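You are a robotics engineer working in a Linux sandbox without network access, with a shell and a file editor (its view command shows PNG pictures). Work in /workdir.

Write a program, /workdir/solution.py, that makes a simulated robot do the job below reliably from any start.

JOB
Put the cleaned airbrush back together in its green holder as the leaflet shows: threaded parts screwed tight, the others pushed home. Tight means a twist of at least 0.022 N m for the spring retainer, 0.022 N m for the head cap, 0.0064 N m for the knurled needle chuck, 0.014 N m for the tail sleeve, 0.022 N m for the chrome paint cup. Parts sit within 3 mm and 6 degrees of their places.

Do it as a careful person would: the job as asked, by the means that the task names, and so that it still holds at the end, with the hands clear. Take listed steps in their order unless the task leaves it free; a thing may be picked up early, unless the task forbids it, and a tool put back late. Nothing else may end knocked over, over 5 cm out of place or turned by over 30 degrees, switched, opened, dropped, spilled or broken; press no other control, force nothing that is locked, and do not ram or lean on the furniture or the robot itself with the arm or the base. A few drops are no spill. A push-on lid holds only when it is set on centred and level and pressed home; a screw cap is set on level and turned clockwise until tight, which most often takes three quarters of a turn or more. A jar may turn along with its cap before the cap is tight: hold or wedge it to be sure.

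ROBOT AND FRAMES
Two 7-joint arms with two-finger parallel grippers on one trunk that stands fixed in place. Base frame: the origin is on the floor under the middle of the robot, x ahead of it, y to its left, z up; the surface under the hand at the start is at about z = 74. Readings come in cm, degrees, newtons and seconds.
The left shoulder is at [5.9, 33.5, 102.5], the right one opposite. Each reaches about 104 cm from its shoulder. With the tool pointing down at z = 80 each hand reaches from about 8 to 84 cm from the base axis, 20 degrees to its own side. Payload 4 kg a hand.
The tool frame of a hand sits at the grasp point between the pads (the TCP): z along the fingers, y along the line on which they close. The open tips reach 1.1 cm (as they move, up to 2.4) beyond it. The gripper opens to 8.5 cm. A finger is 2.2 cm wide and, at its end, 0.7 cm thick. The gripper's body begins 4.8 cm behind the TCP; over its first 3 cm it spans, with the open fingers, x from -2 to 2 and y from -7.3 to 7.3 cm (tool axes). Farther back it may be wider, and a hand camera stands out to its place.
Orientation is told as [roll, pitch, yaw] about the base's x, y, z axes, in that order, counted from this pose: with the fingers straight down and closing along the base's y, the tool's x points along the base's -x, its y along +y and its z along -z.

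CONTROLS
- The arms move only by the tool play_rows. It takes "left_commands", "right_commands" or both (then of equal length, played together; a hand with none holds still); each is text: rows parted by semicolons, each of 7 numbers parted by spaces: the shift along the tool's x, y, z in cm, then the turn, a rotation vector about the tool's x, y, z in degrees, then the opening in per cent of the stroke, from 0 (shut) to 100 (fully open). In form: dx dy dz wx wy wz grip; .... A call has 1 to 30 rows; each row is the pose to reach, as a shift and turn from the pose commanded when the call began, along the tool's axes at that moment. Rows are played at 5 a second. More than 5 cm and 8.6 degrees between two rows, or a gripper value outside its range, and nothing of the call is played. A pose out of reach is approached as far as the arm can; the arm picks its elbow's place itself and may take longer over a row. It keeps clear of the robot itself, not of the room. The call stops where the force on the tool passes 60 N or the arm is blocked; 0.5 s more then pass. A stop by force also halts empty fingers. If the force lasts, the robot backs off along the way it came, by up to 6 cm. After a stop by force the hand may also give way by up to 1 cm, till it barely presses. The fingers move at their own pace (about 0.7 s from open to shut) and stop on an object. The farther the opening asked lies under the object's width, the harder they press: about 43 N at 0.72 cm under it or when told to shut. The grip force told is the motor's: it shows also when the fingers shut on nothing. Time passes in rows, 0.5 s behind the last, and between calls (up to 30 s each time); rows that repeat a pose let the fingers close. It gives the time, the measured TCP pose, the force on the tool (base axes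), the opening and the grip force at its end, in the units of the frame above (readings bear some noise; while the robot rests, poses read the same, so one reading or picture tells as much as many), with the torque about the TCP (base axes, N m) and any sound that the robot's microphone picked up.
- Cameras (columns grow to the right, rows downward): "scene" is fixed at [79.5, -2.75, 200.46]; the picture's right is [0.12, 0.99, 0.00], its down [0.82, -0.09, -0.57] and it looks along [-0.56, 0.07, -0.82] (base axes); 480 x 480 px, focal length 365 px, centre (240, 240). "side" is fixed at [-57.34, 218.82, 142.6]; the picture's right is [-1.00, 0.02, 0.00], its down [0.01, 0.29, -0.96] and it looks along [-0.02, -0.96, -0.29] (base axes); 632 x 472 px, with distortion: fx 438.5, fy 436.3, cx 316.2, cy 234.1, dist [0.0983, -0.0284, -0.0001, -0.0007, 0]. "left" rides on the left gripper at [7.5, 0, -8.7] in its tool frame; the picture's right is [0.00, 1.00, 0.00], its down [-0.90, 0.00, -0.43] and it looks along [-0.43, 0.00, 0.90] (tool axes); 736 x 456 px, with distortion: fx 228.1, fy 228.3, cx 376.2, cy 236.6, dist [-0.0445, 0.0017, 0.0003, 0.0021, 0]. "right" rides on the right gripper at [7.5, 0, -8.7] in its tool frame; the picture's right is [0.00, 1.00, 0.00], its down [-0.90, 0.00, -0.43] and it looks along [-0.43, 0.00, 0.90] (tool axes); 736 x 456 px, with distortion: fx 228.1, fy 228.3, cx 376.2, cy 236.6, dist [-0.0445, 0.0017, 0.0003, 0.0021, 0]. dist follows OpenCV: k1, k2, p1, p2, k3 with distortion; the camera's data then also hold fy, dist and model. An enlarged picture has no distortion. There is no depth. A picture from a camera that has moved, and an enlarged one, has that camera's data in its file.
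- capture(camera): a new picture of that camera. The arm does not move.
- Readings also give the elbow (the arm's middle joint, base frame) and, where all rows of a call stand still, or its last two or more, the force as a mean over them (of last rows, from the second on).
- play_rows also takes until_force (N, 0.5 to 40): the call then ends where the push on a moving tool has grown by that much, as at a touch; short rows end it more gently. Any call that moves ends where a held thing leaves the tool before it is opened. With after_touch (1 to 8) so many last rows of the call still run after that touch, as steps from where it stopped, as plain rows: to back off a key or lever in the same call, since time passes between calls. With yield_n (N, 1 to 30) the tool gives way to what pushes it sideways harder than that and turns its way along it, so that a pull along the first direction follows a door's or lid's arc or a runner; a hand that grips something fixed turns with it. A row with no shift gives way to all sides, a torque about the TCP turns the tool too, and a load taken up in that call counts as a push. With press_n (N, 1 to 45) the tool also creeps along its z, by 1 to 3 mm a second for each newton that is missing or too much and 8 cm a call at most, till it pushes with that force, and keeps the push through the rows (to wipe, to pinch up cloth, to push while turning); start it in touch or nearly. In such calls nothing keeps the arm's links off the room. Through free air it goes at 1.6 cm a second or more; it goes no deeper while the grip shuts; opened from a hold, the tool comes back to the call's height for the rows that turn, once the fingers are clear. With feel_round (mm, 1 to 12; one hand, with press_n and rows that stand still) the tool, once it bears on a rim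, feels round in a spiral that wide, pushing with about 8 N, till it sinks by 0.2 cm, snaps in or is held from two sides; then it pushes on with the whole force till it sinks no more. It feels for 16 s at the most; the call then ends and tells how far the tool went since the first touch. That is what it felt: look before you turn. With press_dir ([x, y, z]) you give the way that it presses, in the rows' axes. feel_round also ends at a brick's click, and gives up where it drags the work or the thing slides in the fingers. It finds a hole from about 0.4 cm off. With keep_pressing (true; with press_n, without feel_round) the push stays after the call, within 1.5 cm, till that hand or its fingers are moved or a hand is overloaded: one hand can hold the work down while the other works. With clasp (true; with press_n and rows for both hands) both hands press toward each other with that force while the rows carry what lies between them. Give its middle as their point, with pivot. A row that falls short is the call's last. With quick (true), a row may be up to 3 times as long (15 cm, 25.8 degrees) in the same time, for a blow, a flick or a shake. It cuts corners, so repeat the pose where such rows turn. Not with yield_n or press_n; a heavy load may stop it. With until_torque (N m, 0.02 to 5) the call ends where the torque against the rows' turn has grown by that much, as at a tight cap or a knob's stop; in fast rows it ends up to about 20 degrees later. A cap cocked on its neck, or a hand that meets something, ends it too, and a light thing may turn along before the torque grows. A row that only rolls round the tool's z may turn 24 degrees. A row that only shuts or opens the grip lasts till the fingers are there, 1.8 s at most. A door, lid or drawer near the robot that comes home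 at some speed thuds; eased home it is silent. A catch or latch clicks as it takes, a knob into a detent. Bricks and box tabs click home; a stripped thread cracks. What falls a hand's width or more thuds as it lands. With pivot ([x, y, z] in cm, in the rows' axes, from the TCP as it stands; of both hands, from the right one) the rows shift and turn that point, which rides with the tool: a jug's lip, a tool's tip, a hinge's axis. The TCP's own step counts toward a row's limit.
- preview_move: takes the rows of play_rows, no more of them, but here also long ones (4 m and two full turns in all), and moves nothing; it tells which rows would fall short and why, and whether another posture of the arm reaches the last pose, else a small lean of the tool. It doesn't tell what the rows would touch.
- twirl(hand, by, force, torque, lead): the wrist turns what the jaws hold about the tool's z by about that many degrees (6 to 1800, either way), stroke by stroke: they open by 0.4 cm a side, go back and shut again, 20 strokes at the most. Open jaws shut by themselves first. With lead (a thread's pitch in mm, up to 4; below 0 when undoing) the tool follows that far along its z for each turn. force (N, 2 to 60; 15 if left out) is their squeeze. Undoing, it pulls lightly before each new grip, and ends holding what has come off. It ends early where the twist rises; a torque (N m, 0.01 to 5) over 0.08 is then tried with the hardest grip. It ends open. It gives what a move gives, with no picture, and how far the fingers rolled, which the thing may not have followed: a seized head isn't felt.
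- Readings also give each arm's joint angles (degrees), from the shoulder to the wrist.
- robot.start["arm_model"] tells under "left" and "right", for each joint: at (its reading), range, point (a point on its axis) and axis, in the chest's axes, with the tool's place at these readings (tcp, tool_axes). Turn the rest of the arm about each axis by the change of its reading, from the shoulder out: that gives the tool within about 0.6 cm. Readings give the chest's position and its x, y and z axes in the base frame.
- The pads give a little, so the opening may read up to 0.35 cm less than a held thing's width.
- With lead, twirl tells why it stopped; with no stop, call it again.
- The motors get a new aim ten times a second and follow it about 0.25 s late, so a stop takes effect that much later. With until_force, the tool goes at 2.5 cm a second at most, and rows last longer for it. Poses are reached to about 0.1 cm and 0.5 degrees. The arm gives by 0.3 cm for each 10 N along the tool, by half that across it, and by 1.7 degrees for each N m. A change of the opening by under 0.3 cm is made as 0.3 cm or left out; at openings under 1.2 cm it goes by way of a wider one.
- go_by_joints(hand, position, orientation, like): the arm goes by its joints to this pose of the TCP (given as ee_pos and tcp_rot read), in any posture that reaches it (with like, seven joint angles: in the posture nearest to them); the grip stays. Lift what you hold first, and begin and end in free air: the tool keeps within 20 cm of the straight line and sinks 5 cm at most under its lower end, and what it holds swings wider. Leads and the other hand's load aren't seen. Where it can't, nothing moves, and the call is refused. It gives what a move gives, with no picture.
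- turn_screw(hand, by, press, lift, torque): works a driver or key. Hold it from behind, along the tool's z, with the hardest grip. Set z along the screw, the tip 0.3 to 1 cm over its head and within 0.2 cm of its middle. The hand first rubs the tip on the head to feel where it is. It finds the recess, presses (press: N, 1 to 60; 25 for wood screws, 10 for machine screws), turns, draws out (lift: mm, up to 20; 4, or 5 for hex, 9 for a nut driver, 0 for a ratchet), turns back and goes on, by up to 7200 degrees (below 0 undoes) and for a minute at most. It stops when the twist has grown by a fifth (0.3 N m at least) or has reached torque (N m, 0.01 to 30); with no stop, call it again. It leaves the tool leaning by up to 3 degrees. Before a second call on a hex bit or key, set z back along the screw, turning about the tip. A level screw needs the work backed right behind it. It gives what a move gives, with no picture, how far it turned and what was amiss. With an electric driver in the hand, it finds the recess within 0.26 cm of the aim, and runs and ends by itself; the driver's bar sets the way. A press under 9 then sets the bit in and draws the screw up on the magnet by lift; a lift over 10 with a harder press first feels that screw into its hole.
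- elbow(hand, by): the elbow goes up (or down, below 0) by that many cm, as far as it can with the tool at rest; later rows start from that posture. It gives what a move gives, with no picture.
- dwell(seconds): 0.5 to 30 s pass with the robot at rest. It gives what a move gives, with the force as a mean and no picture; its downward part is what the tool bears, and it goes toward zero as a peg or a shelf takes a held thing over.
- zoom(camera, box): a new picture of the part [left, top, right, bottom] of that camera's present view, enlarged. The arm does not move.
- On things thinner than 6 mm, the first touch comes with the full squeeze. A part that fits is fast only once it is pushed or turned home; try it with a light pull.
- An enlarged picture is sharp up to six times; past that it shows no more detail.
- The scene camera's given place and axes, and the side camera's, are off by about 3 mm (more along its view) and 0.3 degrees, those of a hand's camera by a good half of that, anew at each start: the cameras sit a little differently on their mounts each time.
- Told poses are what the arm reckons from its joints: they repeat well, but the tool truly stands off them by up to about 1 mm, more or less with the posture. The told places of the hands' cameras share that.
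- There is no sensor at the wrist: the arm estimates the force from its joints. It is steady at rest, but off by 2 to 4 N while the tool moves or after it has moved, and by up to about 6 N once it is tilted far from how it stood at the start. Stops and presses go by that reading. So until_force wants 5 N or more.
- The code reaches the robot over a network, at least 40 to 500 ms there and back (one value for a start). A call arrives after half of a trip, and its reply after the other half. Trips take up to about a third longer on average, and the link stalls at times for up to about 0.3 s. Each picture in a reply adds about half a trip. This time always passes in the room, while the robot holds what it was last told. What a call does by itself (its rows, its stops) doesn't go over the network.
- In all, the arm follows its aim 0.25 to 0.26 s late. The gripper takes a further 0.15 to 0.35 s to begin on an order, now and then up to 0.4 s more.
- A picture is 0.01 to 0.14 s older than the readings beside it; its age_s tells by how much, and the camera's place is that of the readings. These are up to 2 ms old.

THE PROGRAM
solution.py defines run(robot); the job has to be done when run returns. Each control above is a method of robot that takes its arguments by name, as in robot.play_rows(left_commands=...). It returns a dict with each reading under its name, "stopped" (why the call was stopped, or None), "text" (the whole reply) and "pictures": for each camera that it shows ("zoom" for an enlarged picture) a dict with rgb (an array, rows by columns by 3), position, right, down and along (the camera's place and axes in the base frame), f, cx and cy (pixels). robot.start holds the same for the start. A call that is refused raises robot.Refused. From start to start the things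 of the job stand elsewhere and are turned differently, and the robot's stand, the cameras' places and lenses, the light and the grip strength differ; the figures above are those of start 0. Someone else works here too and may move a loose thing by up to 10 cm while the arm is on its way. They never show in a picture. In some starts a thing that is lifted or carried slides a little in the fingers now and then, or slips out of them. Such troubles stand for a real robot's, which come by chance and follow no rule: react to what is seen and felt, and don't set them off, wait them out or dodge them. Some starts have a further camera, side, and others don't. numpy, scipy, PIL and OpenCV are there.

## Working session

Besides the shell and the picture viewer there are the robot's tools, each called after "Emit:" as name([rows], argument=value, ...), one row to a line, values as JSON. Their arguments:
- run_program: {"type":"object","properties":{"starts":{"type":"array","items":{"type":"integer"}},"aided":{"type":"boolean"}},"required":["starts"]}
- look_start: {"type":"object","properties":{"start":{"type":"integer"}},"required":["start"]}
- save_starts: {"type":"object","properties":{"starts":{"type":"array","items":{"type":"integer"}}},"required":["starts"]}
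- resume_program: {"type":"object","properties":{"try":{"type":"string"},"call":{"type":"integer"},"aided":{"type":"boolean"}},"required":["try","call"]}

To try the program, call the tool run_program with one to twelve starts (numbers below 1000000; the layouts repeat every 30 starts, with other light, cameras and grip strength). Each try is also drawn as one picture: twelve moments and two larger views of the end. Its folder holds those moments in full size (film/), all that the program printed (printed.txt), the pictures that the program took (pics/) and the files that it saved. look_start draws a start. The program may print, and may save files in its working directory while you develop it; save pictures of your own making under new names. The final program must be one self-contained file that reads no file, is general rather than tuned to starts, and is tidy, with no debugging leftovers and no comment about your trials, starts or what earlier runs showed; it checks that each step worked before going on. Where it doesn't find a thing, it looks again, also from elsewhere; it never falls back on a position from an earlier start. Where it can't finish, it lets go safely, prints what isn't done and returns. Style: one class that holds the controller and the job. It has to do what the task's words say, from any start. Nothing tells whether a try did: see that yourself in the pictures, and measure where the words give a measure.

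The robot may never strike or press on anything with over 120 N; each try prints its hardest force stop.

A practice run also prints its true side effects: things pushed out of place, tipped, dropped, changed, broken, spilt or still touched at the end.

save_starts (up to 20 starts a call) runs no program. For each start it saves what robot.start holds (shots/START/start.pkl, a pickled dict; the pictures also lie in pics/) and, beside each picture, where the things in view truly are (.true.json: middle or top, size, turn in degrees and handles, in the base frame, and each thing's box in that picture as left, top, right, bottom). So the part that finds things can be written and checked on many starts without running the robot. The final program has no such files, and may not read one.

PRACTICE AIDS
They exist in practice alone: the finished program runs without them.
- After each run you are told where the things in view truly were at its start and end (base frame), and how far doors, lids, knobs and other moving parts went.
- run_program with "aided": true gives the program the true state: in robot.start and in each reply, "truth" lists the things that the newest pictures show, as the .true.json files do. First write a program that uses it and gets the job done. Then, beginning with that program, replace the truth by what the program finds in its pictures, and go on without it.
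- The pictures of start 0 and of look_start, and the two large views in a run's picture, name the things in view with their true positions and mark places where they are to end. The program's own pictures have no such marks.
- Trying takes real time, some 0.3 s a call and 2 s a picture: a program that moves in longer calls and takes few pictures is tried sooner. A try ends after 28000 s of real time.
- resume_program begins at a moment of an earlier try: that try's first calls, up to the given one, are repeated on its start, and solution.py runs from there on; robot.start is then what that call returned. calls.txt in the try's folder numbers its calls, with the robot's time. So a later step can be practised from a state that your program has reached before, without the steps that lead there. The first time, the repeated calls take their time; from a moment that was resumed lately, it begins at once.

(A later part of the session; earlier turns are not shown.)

View /workdir/v/m1.png

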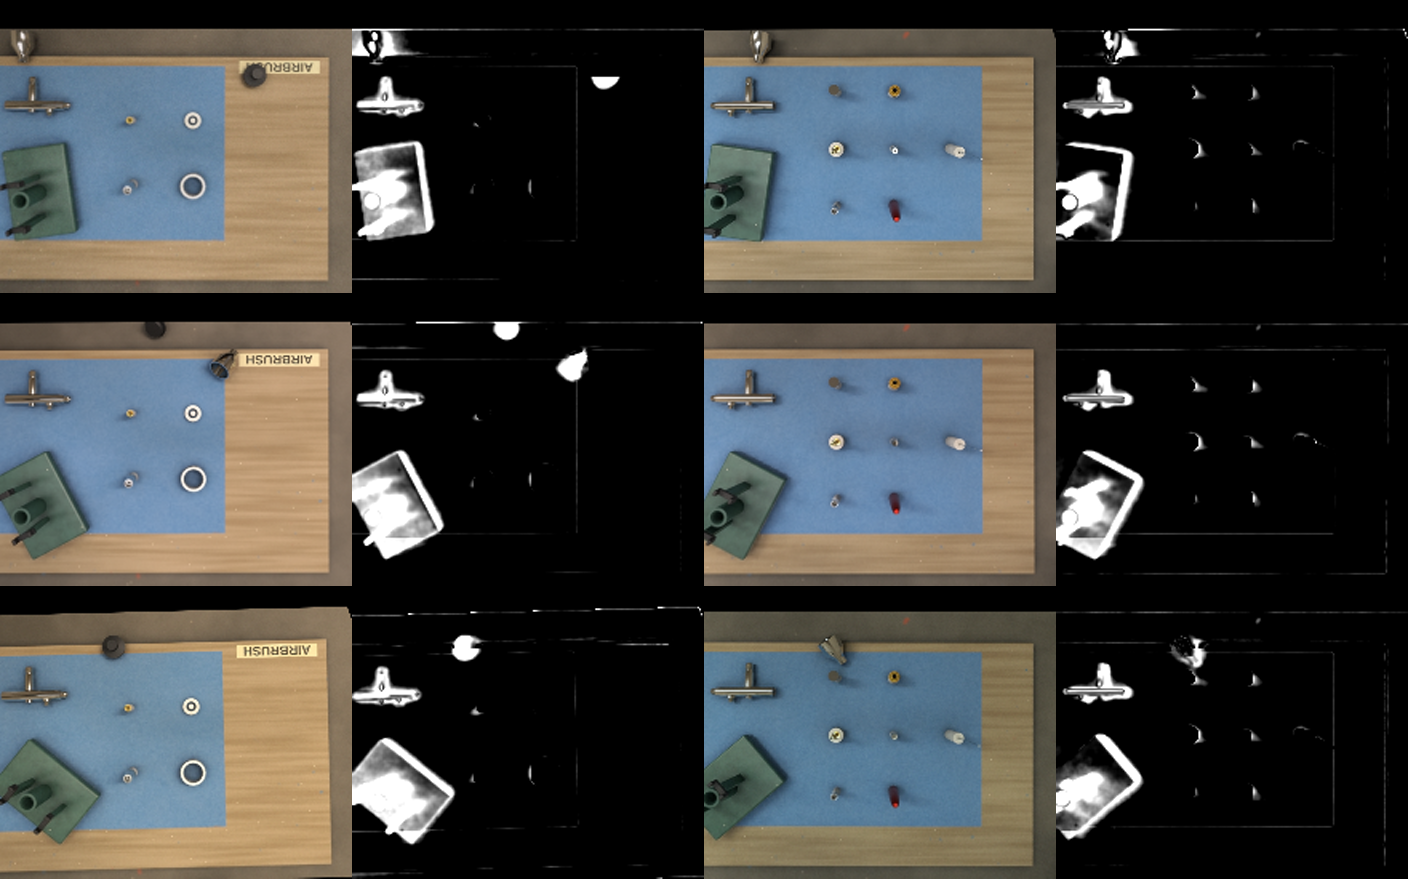

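```bash
cd /workdir && ls && ls src dev && wc -l src/*.py && cat src/00_head.py src/05_shapes.py src/07_things.py
```

```text
__pycache__
dev
pics
runs
shots
solution.py
src
start0
v
dev:
cal.py
consts.py
dbg.py
e1.py
k1.py
k2.py
kin.py
lib.py
mk.sh
mont.py
off.py
srch.py
truth.py
tune.py
x.py

src:
00_head.py
05_shapes.py
07_things.py
10_motion.py
20_vision.py
30_survey.py
   65 src/00_head.py
   79 src/05_shapes.py
   83 src/07_things.py
  241 src/10_motion.py
  112 src/20_vision.py
  132 src/30_survey.py
  712 total
"""Puts the airbrush back together in its holder, in the order of the leaflet.

Lengths are in cm, angles in degrees and forces in N; places are in the base
frame unless a name or comment says otherwise.
"""
import warnings

import cv2
import numpy as np
from scipy import ndimage, optimize
from scipy.spatial.transform import Rotation

X, Y, Z = np.eye(3)
HANDS = ("left", "right")
OTHER = {"left": "right", "right": "left"}
SIDE = {"left": 1, "right": -1}
TOOL_DOWN = np.diag([-1.0, 1.0, -1.0])
STROKE = 8.5
ELBOW_ROOM = 60
CAMERA_AT = np.array([7.5, 0.0, -8.7])
CAMERA_AXES = np.array([[0.0, 1.0, 0.0], [-0.9026, 0.0, -0.4305], [-0.4305, 0.0, 0.9026]]).T

TABLE_TOP = 74.0
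BOARD_TOP = 74.9
UPRIGHT = np.eye(3)


class Trouble(Exception):
    """A step did not work out."""


def unit(v):
    v = np.asarray(v, float)
    return v / np.linalg.norm(v)


def turn(axis, degrees):
    return Rotation.from_rotvec(unit(axis) * degrees, degrees=True).as_matrix()


def frame(z, x):
    """The axes whose z is the one given and whose x lies nearest to the one given."""
    z = unit(z)
    x = unit(np.asarray(x, float) - z * np.dot(x, z))
    return np.stack([x, np.cross(z, x), z], axis=1)


def angle_between(a, b):
    return float(np.degrees(np.arccos(np.clip(unit(a) @ unit(b), -1, 1))))


def spun(rotation):
    return Rotation.from_rotvec(rotation, degrees=True).as_matrix()


def lattice(ways, counts):
    """Even steps along each of the ways, that many to either side."""
    spans = [np.linspace(-1, 1, 2 * int(count) + 1) for count in counts]
    return np.stack(np.meshgrid(*spans), axis=-1).reshape(-1, len(ways)) @ ways if spans else np.zeros((1, 3))


def tip_reach(width):
    """How far the finger tips stand beyond the TCP at this opening."""
    return np.sqrt(5.7 ** 2 - (width / 2 - 0.535) ** 2) - 3.28


# ------------------------------------------------------------------------ shapes
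# A model is a list of pieces in a thing's own axes. A turned piece is given by
# its section, as (height, radius) corners; a block by its middle and its size.

def turned(section, at=(0, 0, 0), along=Z, drawn=True):
    section = np.array(section, float)
    low = section[:, 0].min()
    solid = np.zeros((int(np.ptp(section[:, 0]) * 100) + 3, int(section[:, 1].max() * 100) + 3), np.uint8)
    cv2.fillPoly(solid, [np.round((section - [low, 0])[:, ::-1] * 100 + [0, 1]).astype(np.int32)], 1)
    solid = cv2.erode(solid, np.ones((3, 3), np.uint8), borderType=cv2.BORDER_REPLICATE)
    axes = frame(along, X if abs(along[0]) < 0.9 else Y)
    return dict(section=section, solid=solid, low=low, at=np.array(at, float), axes=axes, drawn=drawn)


def block(at, size, drawn=True):
    return dict(half=np.array(size) / 2, at=np.array(at, float), axes=UPRIGHT, drawn=drawn)


def placed(model, at, axes=UPRIGHT, drawn=True):
    """The model as it stands in a wider frame."""
    return [dict(piece, at=at + axes @ piece["at"], axes=axes @ piece["axes"], drawn=piece["drawn"] and drawn)
            for piece in model]


def inside(piece, points):
    local = (points - piece["at"]) @ piece["axes"]
    if "half" in piece:
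        return np.all(np.abs(local) < piece["half"] - 0.015, axis=-1)
    rows, columns = piece["solid"].shape
    row = np.clip(np.round((local[..., 2] - piece["low"]) * 100 + 1), 0, rows - 1).astype(int)
    column = np.minimum(np.round(np.hypot(local[..., 0], local[..., 1]) * 100), columns - 1).astype(int)
    return piece["solid"][row, column] > 0


def dotted(start, end, spacing):
    count = int(round(np.linalg.norm(end - start) / spacing))
    shares = (np.arange(count)[:, None] + 0.5) / max(count, 1)
    return start + (end - start) * shares, np.tile(end - start, (count, 1))


def piece_edges(piece, eye, spacing):
    """Points on the rims and outlines of a piece, and the ways they run."""
    lines, axes = [], piece["axes"]
    if "half" in piece:
        for k in range(3):
            for signs in ((1, 1, 1), (1, 1, -1), (1, -1, 1), (1, -1, -1)):
                end = piece["half"] * np.roll(signs, k)
                lines.append(dotted(end * np.roll((-1, 1, 1), k), end, spacing))
    else:
        axes = frame(axes[:, 2], eye - piece["at"] + 1e-4)
        aside, _, above = (eye - piece["at"]) @ axes
        section = piece["section"]
        for (h0, r0), (h1, r1) in zip(section, section[1:]):
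            cosine = (r0 + (r1 - r0) / (h1 - h0) * (above - h0)) / aside if h1 > h0 else 1
            for sine in np.sqrt(max(0, 1 - cosine ** 2)) * np.array([-1, 1]) if abs(cosine) < 0.97 else []:
                lines.append(dotted(np.array([r0 * cosine, r0 * sine, h0]), np.array([r1 * cosine, r1 * sine, h1]), spacing))
        for before, (h, r), after in zip(section, section[1:], section[2:]):
            if r > 0 and angle_between(np.array([h, r]) - before, after - [h, r]) > 42:
                t = np.linspace(0, 2 * np.pi, max(8, int(2 * np.pi * r / spacing)), endpoint=False)
                lines.append((np.c_[r * np.cos(t), r * np.sin(t), np.full_like(t, h)], np.c_[-np.sin(t), np.cos(t), 0 * t]))
    points, ways = (np.concatenate(column) for column in zip(*lines))
    return piece["at"] + points @ axes.T, ways @ axes.T / np.linalg.norm(ways, axis=1, keepdims=True)


def visible_edges(model, eye, spacing):
    edges = [piece_edges(piece, eye, spacing) for piece in model if piece["drawn"]]
    points, ways = (np.concatenate(column) for column in zip(*edges))
    sight = (eye - points) / np.linalg.norm(eye - points, axis=1, keepdims=True)
    probes = points[:, None] + sight[:, None] * np.geomspace(0.04, 12, 44)[:, None]
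    seen = ~np.any([inside(piece, probes).any(axis=1) for piece in model], axis=0)
    return points[seen], ways[seen]


def skin(model, spacing=0.3):
    """Points spread over the outside of a model."""
    eyes = [20 * unit(way) for way in ((1, 0, 0.1), (0, 1, 0.1), (0.1, 0, 1))]
    return np.concatenate([piece_edges(piece, piece["at"] + eye, spacing)[0] for piece in model for eye in eyes])

# ------------------------------------------------------------------------ things
# A part's origin is the middle of its leading end, and its z runs back from there.

SECTIONS = {
    "trigger": [(0, 0), (0, 0.2), (0.75, 0.2), (0.75, 0.36), (1.6, 0.36), (1.6, 0.6), (2.0, 0.6), (2.0, 0)],
    "tube": [(0, 0), (0, 0.44), (0.5, 0.44), (0.5, 0.23), (4.4, 0.23), (4.4, 0.15), (3.4, 0.15), (3.4, 0)],
    "spring": [(0, 0.28), (0, 0.41), (1.4, 0.41), (1.4, 0.28), (0, 0.28)],
    "retainer": [(0, 0.28), (0, 0.46), (0.55, 0.46), (0.55, 0.66), (1.1, 0.66), (1.1, 0.44), (1.6, 0.44), (1.6, 0.28), (0, 0.28)],
    "nozzle": [(0, 0), (0, 0.23), (0.55, 0.23), (0.55, 0.37), (0.85, 0.37), (0.85, 0.3), (1.8, 0.085), (1.8, 0)],
    "cap": [(0, 0.48), (0, 0.66), (0.95, 0.66), (1.85, 0.46), (2.3, 0.46), (2.3, 0.35), (1.3, 0.35), (0, 0.48)],
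    "needle": [(0, 0), (0, 0.02), (1.2, 0.07), (11.9, 0.07), (11.9, 0)],
    "chuck": [(0, 0.26), (0, 0.44), (0.7, 0.44), (1.2, 0.33), (1.2, 0.11), (0.7, 0.11), (0.7, 0.26), (0, 0.26)],
    "tail": [(0, 0.48), (0, 0.66), (2.0, 0.66), (5.35, 0.41), (5.7, 0.2), (5.7, 0), (3, 0), (3, 0.48), (0, 0.48)],
    "cup": [(0, 0.36), (0, 0.54), (0.7, 0.54), (1.88, 1.31), (3.4, 1.31), (3.4, 1.21), (1.88, 1.21), (0.7, 0.36), (0, 0.36)],
    "lid": [(0, 0), (0, 1.15), (0.55, 1.15), (0.55, 1.4), (0.8, 1.4), (0.95, 0.6), (1.8, 0.6), (1.8, 0)],
}
PARTS = {name: [turned(section)] for name, section in SECTIONS.items()}

# On the board: where a part stands (from the board's middle and top), and its stand's radii and height.
STANDS = {
    "trigger": ((-9.5, -11.5, 1.2), 0.5, 0.25, 1.8),
    "tube": ((-2.5, -11.5, 0), 0.88, 0.48, 1.2),
    "spring": ((4.5, -11.5, 1.4), 0.46, 0.2, 1.4),
    "retainer": ((-9.5, -18.5, 1.15), 0.7, 0.5, 1.72),
    "chuck": ((-2.5, -18.5, 1.6), 0.44, 0.2, 1.6),
    "tail": ((4.5, -18.5, 0), 0, 0, 0),
    "needle": ((-2.5, -25.4, 0), 0.5, 0.11, 4.5),
    "nozzle": ((-6.0, 11.5, 1.45), 0.41, 0.25, 2.0),
    "cap": ((2.0, 11.5, 1.2), 0.65, 0.3, 1.2),
}


def ring(outer, inner, height, at=(0, 0, 0)):
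    return turned([(0, inner), (0, outer), (height, outer), (height, inner), (0, inner)], at)


def stand_of(name):
    """A part's stand, in the part's axes."""
    place, outer, inner, height = STANDS[name]
    return [ring(outer, inner, height, (0, 0, -place[2]))] if height else []


# The barrel's origin is where its stem meets its axis; y points to its front and z up.
BARREL = [
    turned([(-3.0, 0.54), (-3.0, 0.65), (3.0, 0.65), (4.0, 0.58), (4.0, 0.45), (4.6, 0.45), (4.6, 0.32), (4.0, 0.25), (4.0, 0),
            (-1, 0), (-1, 0.54), (-3.0, 0.54)], along=Y),
    turned([(0.4, 0), (0.4, 0.5), (2.4, 0.5), (2.6, 0.42), (3.4, 0.42), (3.4, 0)], along=-Z),
    turned([(0.4, 0), (0.4, 0.42), (0.9, 0.42), (0.9, 0.25), (0.4, 0.25)]),
    turned([(0.4, 0), (0.4, 0.42), (0.8, 0.42), (0.8, 0.33), (1.3, 0.33), (1.3, 0.2), (0.4, 0.2)], at=(0, 2.15, 0)),
]

# The holder's origin is under its socket, on what it stands on; its axes are those of the barrel in it.
HOLDER = [
    block((0, 0, 0.8), (7.6, 11.0, 1.6)),
    turned([(1.6, 0.725), (1.6, 1.0), (5.5, 1.0), (5.5, 0.725), (1.6, 0.725)]),
    *(block((0, y, 3.9), (0.9, 0.55, 4.6)) for y in (-1.8, 2.8)),
    *(block((0, y, 6.35), (2.0, 0.6, 0.3)) for y in (-1.8, 2.8)),
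    *(block((x, y, 6.9), (0.3, 0.6, 0.8)) for y in (-1.8, 2.8) for x in (-0.85, 0.85)),
]


MODELS = dict(PARTS, barrel=BARREL, holder=HOLDER)

# The board's origin is the middle of its top; x points away from the robot and y along it.
MAT_MIDDLE, MAT_SIZE = np.array([-1.93, -3.35, 0]), np.array([21.8, 52.7, 0.002])
BOARD_SIZE = np.array([28.0, 72.0])
LABEL_MIDDLE, LABEL_SIZE = np.array([-12.7, 29.8]), np.array([2.2, 10.6])
FIXTURES = [ring(1.0, 0.58, 0.3, (-6, 19, 0)), ring(1.5, 1.22, 1.06, (2, 19, 0)),
            *(piece for name in STANDS for piece in placed(stand_of(name), np.array(STANDS[name][0])))]


def pad_faces(width):
    """The sides of the finger pads that face the hand's camera, in the tool's axes."""
    return [block((1.1, side * (width / 2 + 0.415), tip_reach(width) - 2.045), (0.002, 0.51, 3.41)) for side in (-1, 1)]


def fingers(width):
    """The fingers, as far as they hide other things, in the tool's axes."""
    tip = tip_reach(width)
    return [block((0, side * (width / 2 + y), tip - z), size, drawn=False) for side in (-1, 1)
            for y, z, size in ((0.34, 2.45, (2.3, 0.8, 4.9)), (1.0, 4.0, (2.0, 1.0, 6.0)), (2.0, 6.0, (3.2, 2.5, 4.0)))]
```

```bash
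cd /workdir && cat src/10_motion.py src/20_vision.py
```

```text
class AirbrushJob:
    """The two arms, their cameras and the steps of the job."""

    def __init__(self, robot):
        self.robot = robot
        self.now = robot.start
        self.aim = {h: self.pose(h) for h in HANDS}
        self.opening = {h: min(STROKE, self.width(h)) for h in HANDS}
        self.mount = {h: np.zeros(6) for h in HANDS}
        self.lens = {h: robot.start["pictures"][h] for h in HANDS}
        self.arm = {h: self.arm_sizes(h) for h in HANDS}
        self.sounds = []
        self.board = None
        self.loose = {}
        self.holding = {h: None for h in HANDS}
        self.fitted = []

    # ------------------------------------------------------------------ readings

    def call(self, control, **arguments):
        reply = getattr(self.robot, control)(**arguments)
        if "left_ee_pos" in reply:
            self.now = reply
        self.sounds += [line for line in reply["text"].splitlines() if line.startswith("heard")]
        return reply

    def pose(self, hand):
        rotation = Rotation.from_euler("xyz", self.now[hand + "_tcp_rot"], degrees=True)
        return np.array(self.now[hand + "_ee_pos"], float), rotation.as_matrix() @ TOOL_DOWN

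    def width(self, hand):
        return self.now[hand + "_width"]

    def force(self, hand):
        return np.array(self.now.get(hand + "_mean force", self.now[hand + "_wrist_force"]), float)

    # ------------------------------------------------------------------ postures

    def arm_sizes(self, hand):
        model = self.robot.start["arm_model"][hand]
        points = np.array(model["point"]) + self.robot.start["chest position"]
        tcp = np.array(model["tcp"]) + self.robot.start["chest position"]
        lengths = np.linalg.norm([points[3] - points[1], points[5] - points[3], tcp - points[5]], axis=1)
        tool = self.link_axes(hand, model["at"])[-1].T @ np.array(model["tool_axes"]).T
        return dict(shoulder=points[1], lengths=lengths, range=np.array(model["range"]), tool=np.round(tool))

    @staticmethod
    def link_axes(hand, joints):
        """The axes of the upper arm, the forearm and the hand."""
        q = np.array(joints, float) * [-SIDE[hand], 1, SIDE[hand], 1, SIDE[hand], 1, SIDE[hand]]
        upper = Rotation.from_euler("ZYZ", q[:3], degrees=True).as_matrix()
        fore = upper @ turn(Y, q[3])
        return upper, fore, fore @ Rotation.from_euler("ZYZ", q[4:], degrees=True).as_matrix()

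    def arm_points(self, hand, joints):
        """Elbow, wrist and TCP, and the tool's axes."""
        arm, links = self.arm[hand], self.link_axes(hand, joints)
        steps = [axes[:, 2] * length for axes, length in zip(links, arm["lengths"])]
        return arm["shoulder"] + np.cumsum(steps, axis=0), links[-1] @ arm["tool"]

    def postures(self, hand, place, axes):
        """Joint angles that reach a pose with the elbow high and the wrist bent back, each with a cost.

        With the wrist bent back, a level hand has its camera on top in the middle of the last joint's range.
        """
        arm, side = self.arm[hand], SIDE[hand]
        upper, fore, tool = arm["lengths"]
        line = place - axes[:, 2] * tool - arm["shoulder"]
        span = np.linalg.norm(line)
        cosine = (span ** 2 - upper ** 2 - fore ** 2) / (2 * upper * fore)
        if abs(cosine) > 0.97:
            return []
        along = (span ** 2 + upper ** 2 - fore ** 2) / (2 * span)
        high = frame(line, Z)[:, 0] * np.sqrt(upper ** 2 - along ** 2)
        found = []
        for swivel in range(-60, 61, 5):
            elbow = unit(line) * along + turn(line, swivel) @ high
            if (arm["shoulder"] + elbow)[2] < 100 or side * (arm["shoulder"] + elbow)[1] > ELBOW_ROOM:
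                continue
            first = frame(elbow, line - elbow)
            second = first @ turn(Y, np.degrees(np.arccos(cosine)))
            wrist = self.zyz(second.T @ axes @ arm["tool"].T) * [1, -1, 1] + [180, 0, 180]
            q = np.r_[self.zyz(first), np.degrees(np.arccos(cosine)), wrist]
            q = (q * [-side, 1, side, 1, side, 1, side] + 180) % 360 - 180
            margin = np.minimum(q - arm["range"][:, 0], arm["range"][:, 1] - q)
            if margin.min() > 1 and q[4] > 0:
                cost = (swivel / 40) ** 2 + np.sum(np.maximum(0, 1 - margin / 35) ** 2) * 4 + max(0, 1 + q[5] / 25) * 2
                found.append((cost, q))
        return found

    @staticmethod
    def zyz(m):
        return np.degrees([np.arctan2(m[1, 2], m[0, 2]), np.arccos(np.clip(m[2, 2], -1, 1)), np.arctan2(m[2, 1], -m[2, 0])])

    def joints(self, hand):
        return np.array(self.now[hand + "_joint angles"], float)

    def best_posture(self, hand, place, axes, roll=0):
        """The cheapest posture, with room to roll the tool that far either way."""
        options = [(cost + np.abs(q - self.joints(hand)).max() / 300, tuple(q))
                   for cost, q in self.postures(hand, place, axes) if abs(q[6]) + roll < 172]
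        return min(options) if options else (np.inf, None)

    # -------------------------------------------------------------------- moving

    def play(self, hand, poses, opening=None, **options):
        """Plays poses given in the base frame. Tells whether a touch or twist ended them."""
        if opening is not None:
            self.opening[hand] = float(np.clip(opening, 0, STROKE))
        for first in range(0, len(poses), 30):
            (place, axes), batch = self.aim[hand], poses[first:first + 30]
            rows = [[*(axes.T @ (p - place)), *Rotation.from_matrix(axes.T @ r).as_rotvec(degrees=True),
                     self.opening[hand] / STROKE * 100] for p, r in batch]
            text = ";".join(" ".join(f"{value:.4f}" for value in row) for row in rows)
            reply = self.call("play_rows", **{hand + "_commands": text}, **options)
            short = f"{hand} hand out of reach" in reply["text"]
            if short or reply["stopped"] or "press_n" in options:
                self.aim[hand] = self.pose(hand)
            else:
                self.aim[hand] = batch[-1]
            if short:
                raise Trouble(f"the {hand} hand can't reach its aim")
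            if reply["stopped"]:
                if "as was asked" not in reply["stopped"]:
                    raise Trouble(reply["stopped"])
                return True
        return False

    def move(self, hand, place=None, axes=None, opening=None, step=3.0, swing=8.0, rest=0, **options):
        """A straight move with at most step and swing a row, then rows at rest."""
        start, start_axes = self.aim[hand]
        place = start if place is None else np.array(place, float)
        axes = start_axes if axes is None else axes
        rotation = Rotation.from_matrix(start_axes.T @ axes).as_rotvec(degrees=True)
        count = int(np.ceil(max(np.linalg.norm(place - start) / step, np.linalg.norm(rotation) / swing, 1e-6)))
        shares = list(np.arange(1, count + 1) / count) + [1.0] * rest
        poses = [(start + (place - start) * s, start_axes @ Rotation.from_rotvec(rotation * s, degrees=True).as_matrix())
                 for s in shares]
        return self.play(hand, poses, opening, **options)

    def settle(self, hand, place, axes=None, within=0.03, step=1.0):
        """Goes to a pose in free air and trims the aim till the readings agree with it."""
        place = np.array(place, float)
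        axes = self.aim[hand][1] if axes is None else axes
        self.move(hand, place, axes, step=step, rest=2)
        for _ in range(7):
            at, at_axes = self.pose(hand)
            slant = Rotation.from_matrix(axes @ at_axes.T)
            if np.linalg.norm(place - at) <= within and np.degrees(slant.magnitude()) < 0.35:
                break
            aim, aim_axes = self.aim[hand]
            self.move(hand, aim + 0.7 * (place - at), Rotation.from_rotvec(slant.as_rotvec() * 0.7).as_matrix() @ aim_axes, rest=2)

    def hop(self, hand, posture, pose=None):
        """One move by the joints into a posture."""
        points, axes = self.arm_points(hand, posture)
        place, axes = pose or (points[2], axes)
        with warnings.catch_warnings():
            warnings.simplefilter("ignore")
            angles = Rotation.from_matrix(axes @ TOOL_DOWN).as_euler("xyz", degrees=True)
        try:
            reply = self.call("go_by_joints", hand=hand, position=place.tolist(), orientation=angles.tolist(),
                              like=[float(q) for q in posture])
        except self.robot.Refused as refusal:
            raise Trouble(str(refusal))
        self.aim[hand] = self.pose(hand) if reply["stopped"] else (place, axes)
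        if reply["stopped"]:
            raise Trouble(reply["stopped"])

    def travel(self, hand, place, axes, roll=0, splits=2):
        """Goes through free air by the joints, by way of the middle where the tool would sag or stray."""
        place = np.array(place, float)
        posture = self.best_posture(hand, place, axes, roll)[1]
        if posture is None:
            raise Trouble(f"no posture of the {hand} arm reaches {np.round(place)}")
        (start, start_axes), here = self.pose(hand), self.joints(hand)
        shares = np.linspace(0, 1, 9)[:, None]
        path = np.array([self.arm_points(hand, q)[0][2] for q in here + (posture - here) * shares])
        stray = np.linalg.norm(path - start - (place - start) * shares, axis=1).max()
        if splits and (stray > 12 or path[:, 2].min() < min(start[2], place[2]) - 2.5):
            halfway = self.arm_points(hand, (here + posture) / 2)[1]
            self.travel(hand, (start + place) / 2, halfway, splits=splits - 1)
            self.travel(hand, place, axes, roll, splits - 1)
        else:
            self.hop(hand, posture, (place, axes))

    def bend_wrist_back(self, hand):
        """Straightens the wrist high above the table and bends it the other way."""
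        place, axes = np.array([36.0, 24.0 * SIDE[hand], 104.0]), TOOL_DOWN
        back = np.array(self.best_posture(hand, place, axes)[1])
        ahead = back * [1, 1, 1, 1, 1, -1, 1] - [0, 0, 0, 0, 180, 0, 180]
        ahead[6] = np.clip((ahead[6] + 180) % 360 - 180, -165, 165)
        if self.joints(hand)[5] > 0:
            self.hop(hand, ahead)
            self.hop(hand, np.r_[ahead[:5], 25, ahead[6]])
            self.hop(hand, np.r_[back[:5], -25, back[6]])
        self.hop(hand, back, (place, axes))

    def set_opening(self, hand, opening):
        self.move(hand, opening=opening)

    # ------------------------------------------------------------------- cameras

    def mounted(self, hand, place, axes, mount=None):
        """A hand camera's told place and axes, corrected for how it sits on its mount."""
        mount = self.mount[hand] if mount is None else mount
        return place + axes @ mount[:3], axes @ Rotation.from_rotvec(mount[3:], degrees=True).as_matrix()

    def as_view(self, hand, picture):
        told = np.array(picture["position"], float), frame(picture["along"], picture["right"])
        place, axes = self.mounted(hand, *told)
        return dict(rgb=picture["rgb"], place=place, axes=axes, told=told, dist=picture.get("dist"),
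                    focal=np.array([picture["f"], picture.get("fy", picture["f"])]),
                    centre=np.array([picture["cx"], picture["cy"]]))

    @staticmethod
    def project(view, points):
        local = (np.asarray(points, float) - view["place"]) @ view["axes"]
        flat = local[..., :2] / np.maximum(local[..., 2:], 1e-3)
        if view["dist"] is not None:
            k1, k2, p1, p2, k3 = view["dist"]
            x, y = flat[..., 0], flat[..., 1]
            r2 = x * x + y * y
            radial = 1 + r2 * (k1 + r2 * (k2 + r2 * k3))
            flat = np.stack([x * radial + 2 * p1 * x * y + p2 * (r2 + 2 * x * x),
                             y * radial + p1 * (r2 + 2 * y * y) + 2 * p2 * x * y], axis=-1)
        return flat * view["focal"] + view["centre"]

    def look(self, hand, point=None, times=6.0):
        """A picture of a hand's camera: the whole, or enlarged around a point."""
        if point is None:
            return self.as_view(hand, self.call("capture", camera=hand)["pictures"][hand])
        place, axes = self.pose(hand)
        lens = dict(self.lens[hand], position=place + axes @ CAMERA_AT,
                    right=axes @ CAMERA_AXES[:, 0], along=axes @ CAMERA_AXES[:, 2])
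        size = np.array(lens["rgb"].shape[1::-1])
        half = size / times / 2
        middle = np.clip(self.project(self.as_view(hand, lens), point), half, size - half)
        box = [int(round(value)) for value in (*(middle - half), *(middle + half))]
        return self.as_view(hand, self.call("zoom", camera=hand, box=box)["pictures"]["zoom"])

    @staticmethod
    def edge_map(view, blur):
        """How clear an edge is at each pixel, and which way it runs (as a doubled angle)."""
        key = ("edges", blur)
        if key not in view:
            picture = cv2.GaussianBlur(np.sqrt(view["rgb"].astype(np.float32) + 30) * 22, (0, 0), blur)
            gx, gy = (cv2.Sobel(picture, cv2.CV_32F, *order, scale=1 / 8) for order in ((1, 0), (0, 1)))
            xx, xy, yy = (gx * gx).sum(axis=2), (gx * gy).sum(axis=2), (gy * gy).sum(axis=2)
            energy = xx + yy
            floor = 6 * np.quantile(energy[::4, ::4], 0.3) + 0.5 / blur ** 2
            scale = 0.5 * energy + cv2.GaussianBlur(energy, (0, 0), 1.5 * blur) * 0.8 + floor
            view[key] = np.dstack([(xx - yy) / scale, 2 * xy / scale])
        return view[key]

    def drawing(self, view, model, pixels):
        """The model's edges that a view should show: points, and their doubled angles in the picture.

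        The view may name things that hide the model, and the part of it that counts.
        """
        middle = np.mean([piece["at"] for piece in model if piece["drawn"]], axis=0)
        spacing = pixels * np.linalg.norm(middle - view["place"]) / view["focal"][0]
        points, ways = visible_edges(model + view.get("hiding", []), view["place"], spacing)
        spots = self.project(view, points)
        runs = self.project(view, points + 0.01 * ways) - spots
        lengths = np.linalg.norm(runs, axis=1)
        within = np.all((spots > 0) & (spots < view["rgb"].shape[1::-1]), axis=1) & (lengths > 1e-6)
        if "near" in view:
            within &= np.linalg.norm(points - view["near"][0], axis=1) < view["near"][1]
        angles = 2 * np.arctan2(runs[within, 0], -runs[within, 1])
        weights = lengths[within] / max(lengths[within].sum(), 1e-6)
        return points[within], np.c_[np.cos(angles), np.sin(angles)] * weights[:, None]

    def agreement(self, view, spots, angles, blur):
        """How well the picture's edges agree with drawn ones: near 1 at best, about 0 by chance."""
        if not len(angles):
            return np.zeros(spots.shape[:-2])
        flat = spots.reshape(-1, len(angles), 2).astype(np.float32)
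        found = np.concatenate([cv2.remap(self.edge_map(view, blur), flat[k:k + 20000], None, cv2.INTER_LINEAR)
                                for k in range(0, len(flat), 20000)])
        return (found.reshape(len(flat), -1) @ angles.ravel().astype(np.float32)).reshape(spots.shape[:-2])

    def sweep(self, views, model, at, shifts, blur):
        """The model's agreement with the views at each of these small shifts from where it stands."""
        total = np.zeros(len(shifts))
        for view in views:
            points, angles = self.drawing(view, model, 3 * blur)
            moves = (self.project(view, at + shifts) - self.project(view, at)) / blur
            low = np.floor(moves.min(axis=0))
            grid = np.stack(np.meshgrid(*(np.arange(a, b + 2) for a, b in zip(low, moves.max(axis=0)))), axis=-1)
            spots = self.project(view, points).astype(np.float32) + (grid[:, :, None] * blur).astype(np.float32)
            total += ndimage.map_coordinates(self.agreement(view, spots, angles, blur), (moves - low).T[::-1], order=1)
        return total / len(views)

    def fit(self, views, model, at, axes, shifts, turns=(), guesses=None):
        """Finds a model near a pose. Gives its place, its axes and how well it agrees with the views.

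        shifts are the ways in which it may stand off, each as long as it may be off; turns are
        rotation vectors about its middle, likewise. Guessed poses take the place of the turns' steps.
        """
        shifts, turns = np.reshape(shifts, (-1, 3)), np.reshape(turns, (-1, 3))
        outside = skin([piece for piece in model if piece["drawn"]], 0.1)
        middle = (outside.min(axis=0) + outside.max(axis=0)) / 2
        model, size = placed(model, -middle), np.linalg.norm(outside - middle, axis=1).max()
        pixel = min(np.linalg.norm(at - view["place"]) / view["focal"][0] for view in views)
        spans = np.r_[np.linalg.norm(shifts, axis=1), np.radians(np.linalg.norm(turns, axis=1)) * size] / pixel
        for blur in (2.0, 3.0, 4.5, 7.0):
            counts = np.ceil(spans / blur / np.r_[[1.2] * len(shifts), [3.0] * len(turns)])
            if np.prod(2 * counts[:len(shifts)] + 1) < 60000 and (guesses or np.prod(2 * counts[len(shifts):] + 1) < 60):
                break
        offsets, options = lattice(shifts, counts[:len(shifts)]), []
        poses = [(place + turned_axes @ middle, turned_axes) for place, turned_axes in guesses or []]
        for place, tried in poses or [(at + axes @ middle, spun(step) @ axes) for step in lattice(turns, counts[len(shifts):])]:
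            scores = self.sweep(views, placed(model, place, tried), place, offsets, blur)
            options.append((place + offsets[scores.argmax()], tried, scores.max()))
        moves = np.r_[np.c_[shifts, 0 * shifts], np.c_[0 * turns, turns]] / spans[:, None]
        options = sorted(options, key=lambda option: -option[2])[:3]
        at, axes, _ = max((self.polish(views, model, *option[:2], moves, blur) for option in options), key=lambda option: option[2])
        at, axes, score = self.polish(views, model, at, axes, moves, 2.0)
        at, axes, _ = self.polish(views, model, at, axes, moves, 1.2)
        return at - axes @ middle, axes, score

    def polish(self, views, model, at, axes, moves, blur):
        """Climbs to the best agreement; moves are shifts and turns of about a pixel."""
        drawings = [self.drawing(view, placed(model, at, axes), 2 * blur) for view in views]

        def mismatch(amounts):
            move = amounts @ moves
            return -np.mean([self.agreement(view, self.project(view, at + move[:3] + (points - at) @ spun(move[3:]).T), angles, blur)
                             for view, (points, angles) in zip(views, drawings)])

        simplex = np.r_[np.zeros((1, len(moves))), np.eye(len(moves)) * blur]
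        best = optimize.minimize(mismatch, simplex[0], method="Nelder-Mead",
                                 options=dict(initial_simplex=simplex, xatol=0.1, fatol=1e-4))
        move = best.x @ moves
        return at + move[:3], spun(move[3:]) @ axes, -best.fun

    def calibrate(self, hand):
        """Learns how a hand's camera sits on its mount from where it shows the finger pads."""
        self.mount[hand] = np.zeros(6)
        self.move(hand, opening=2.2, rest=2)
        place, axes = self.pose(hand)
        view = self.look(hand, place + axes @ [1.1, 0, 0.3])
        x, y, z = axes.T
        at, seen, score = self.fit([view], pad_faces(self.width(hand)), place, axes,
                                   [0.7 * x, 0.6 * y, 0.3 * unit(place - view["place"])], [0.3 * x, 0.3 * z])
        if score < 0.6:
            raise Trouble(f"the {hand} camera doesn't show its fingers clearly")
        camera, camera_axes = view["told"]
        back = axes @ seen.T
        slant = Rotation.from_matrix(camera_axes.T @ back @ camera_axes).as_rotvec(degrees=True)
        self.mount[hand] = np.r_[camera_axes.T @ (place + back @ (camera - at) - camera), slant]
```

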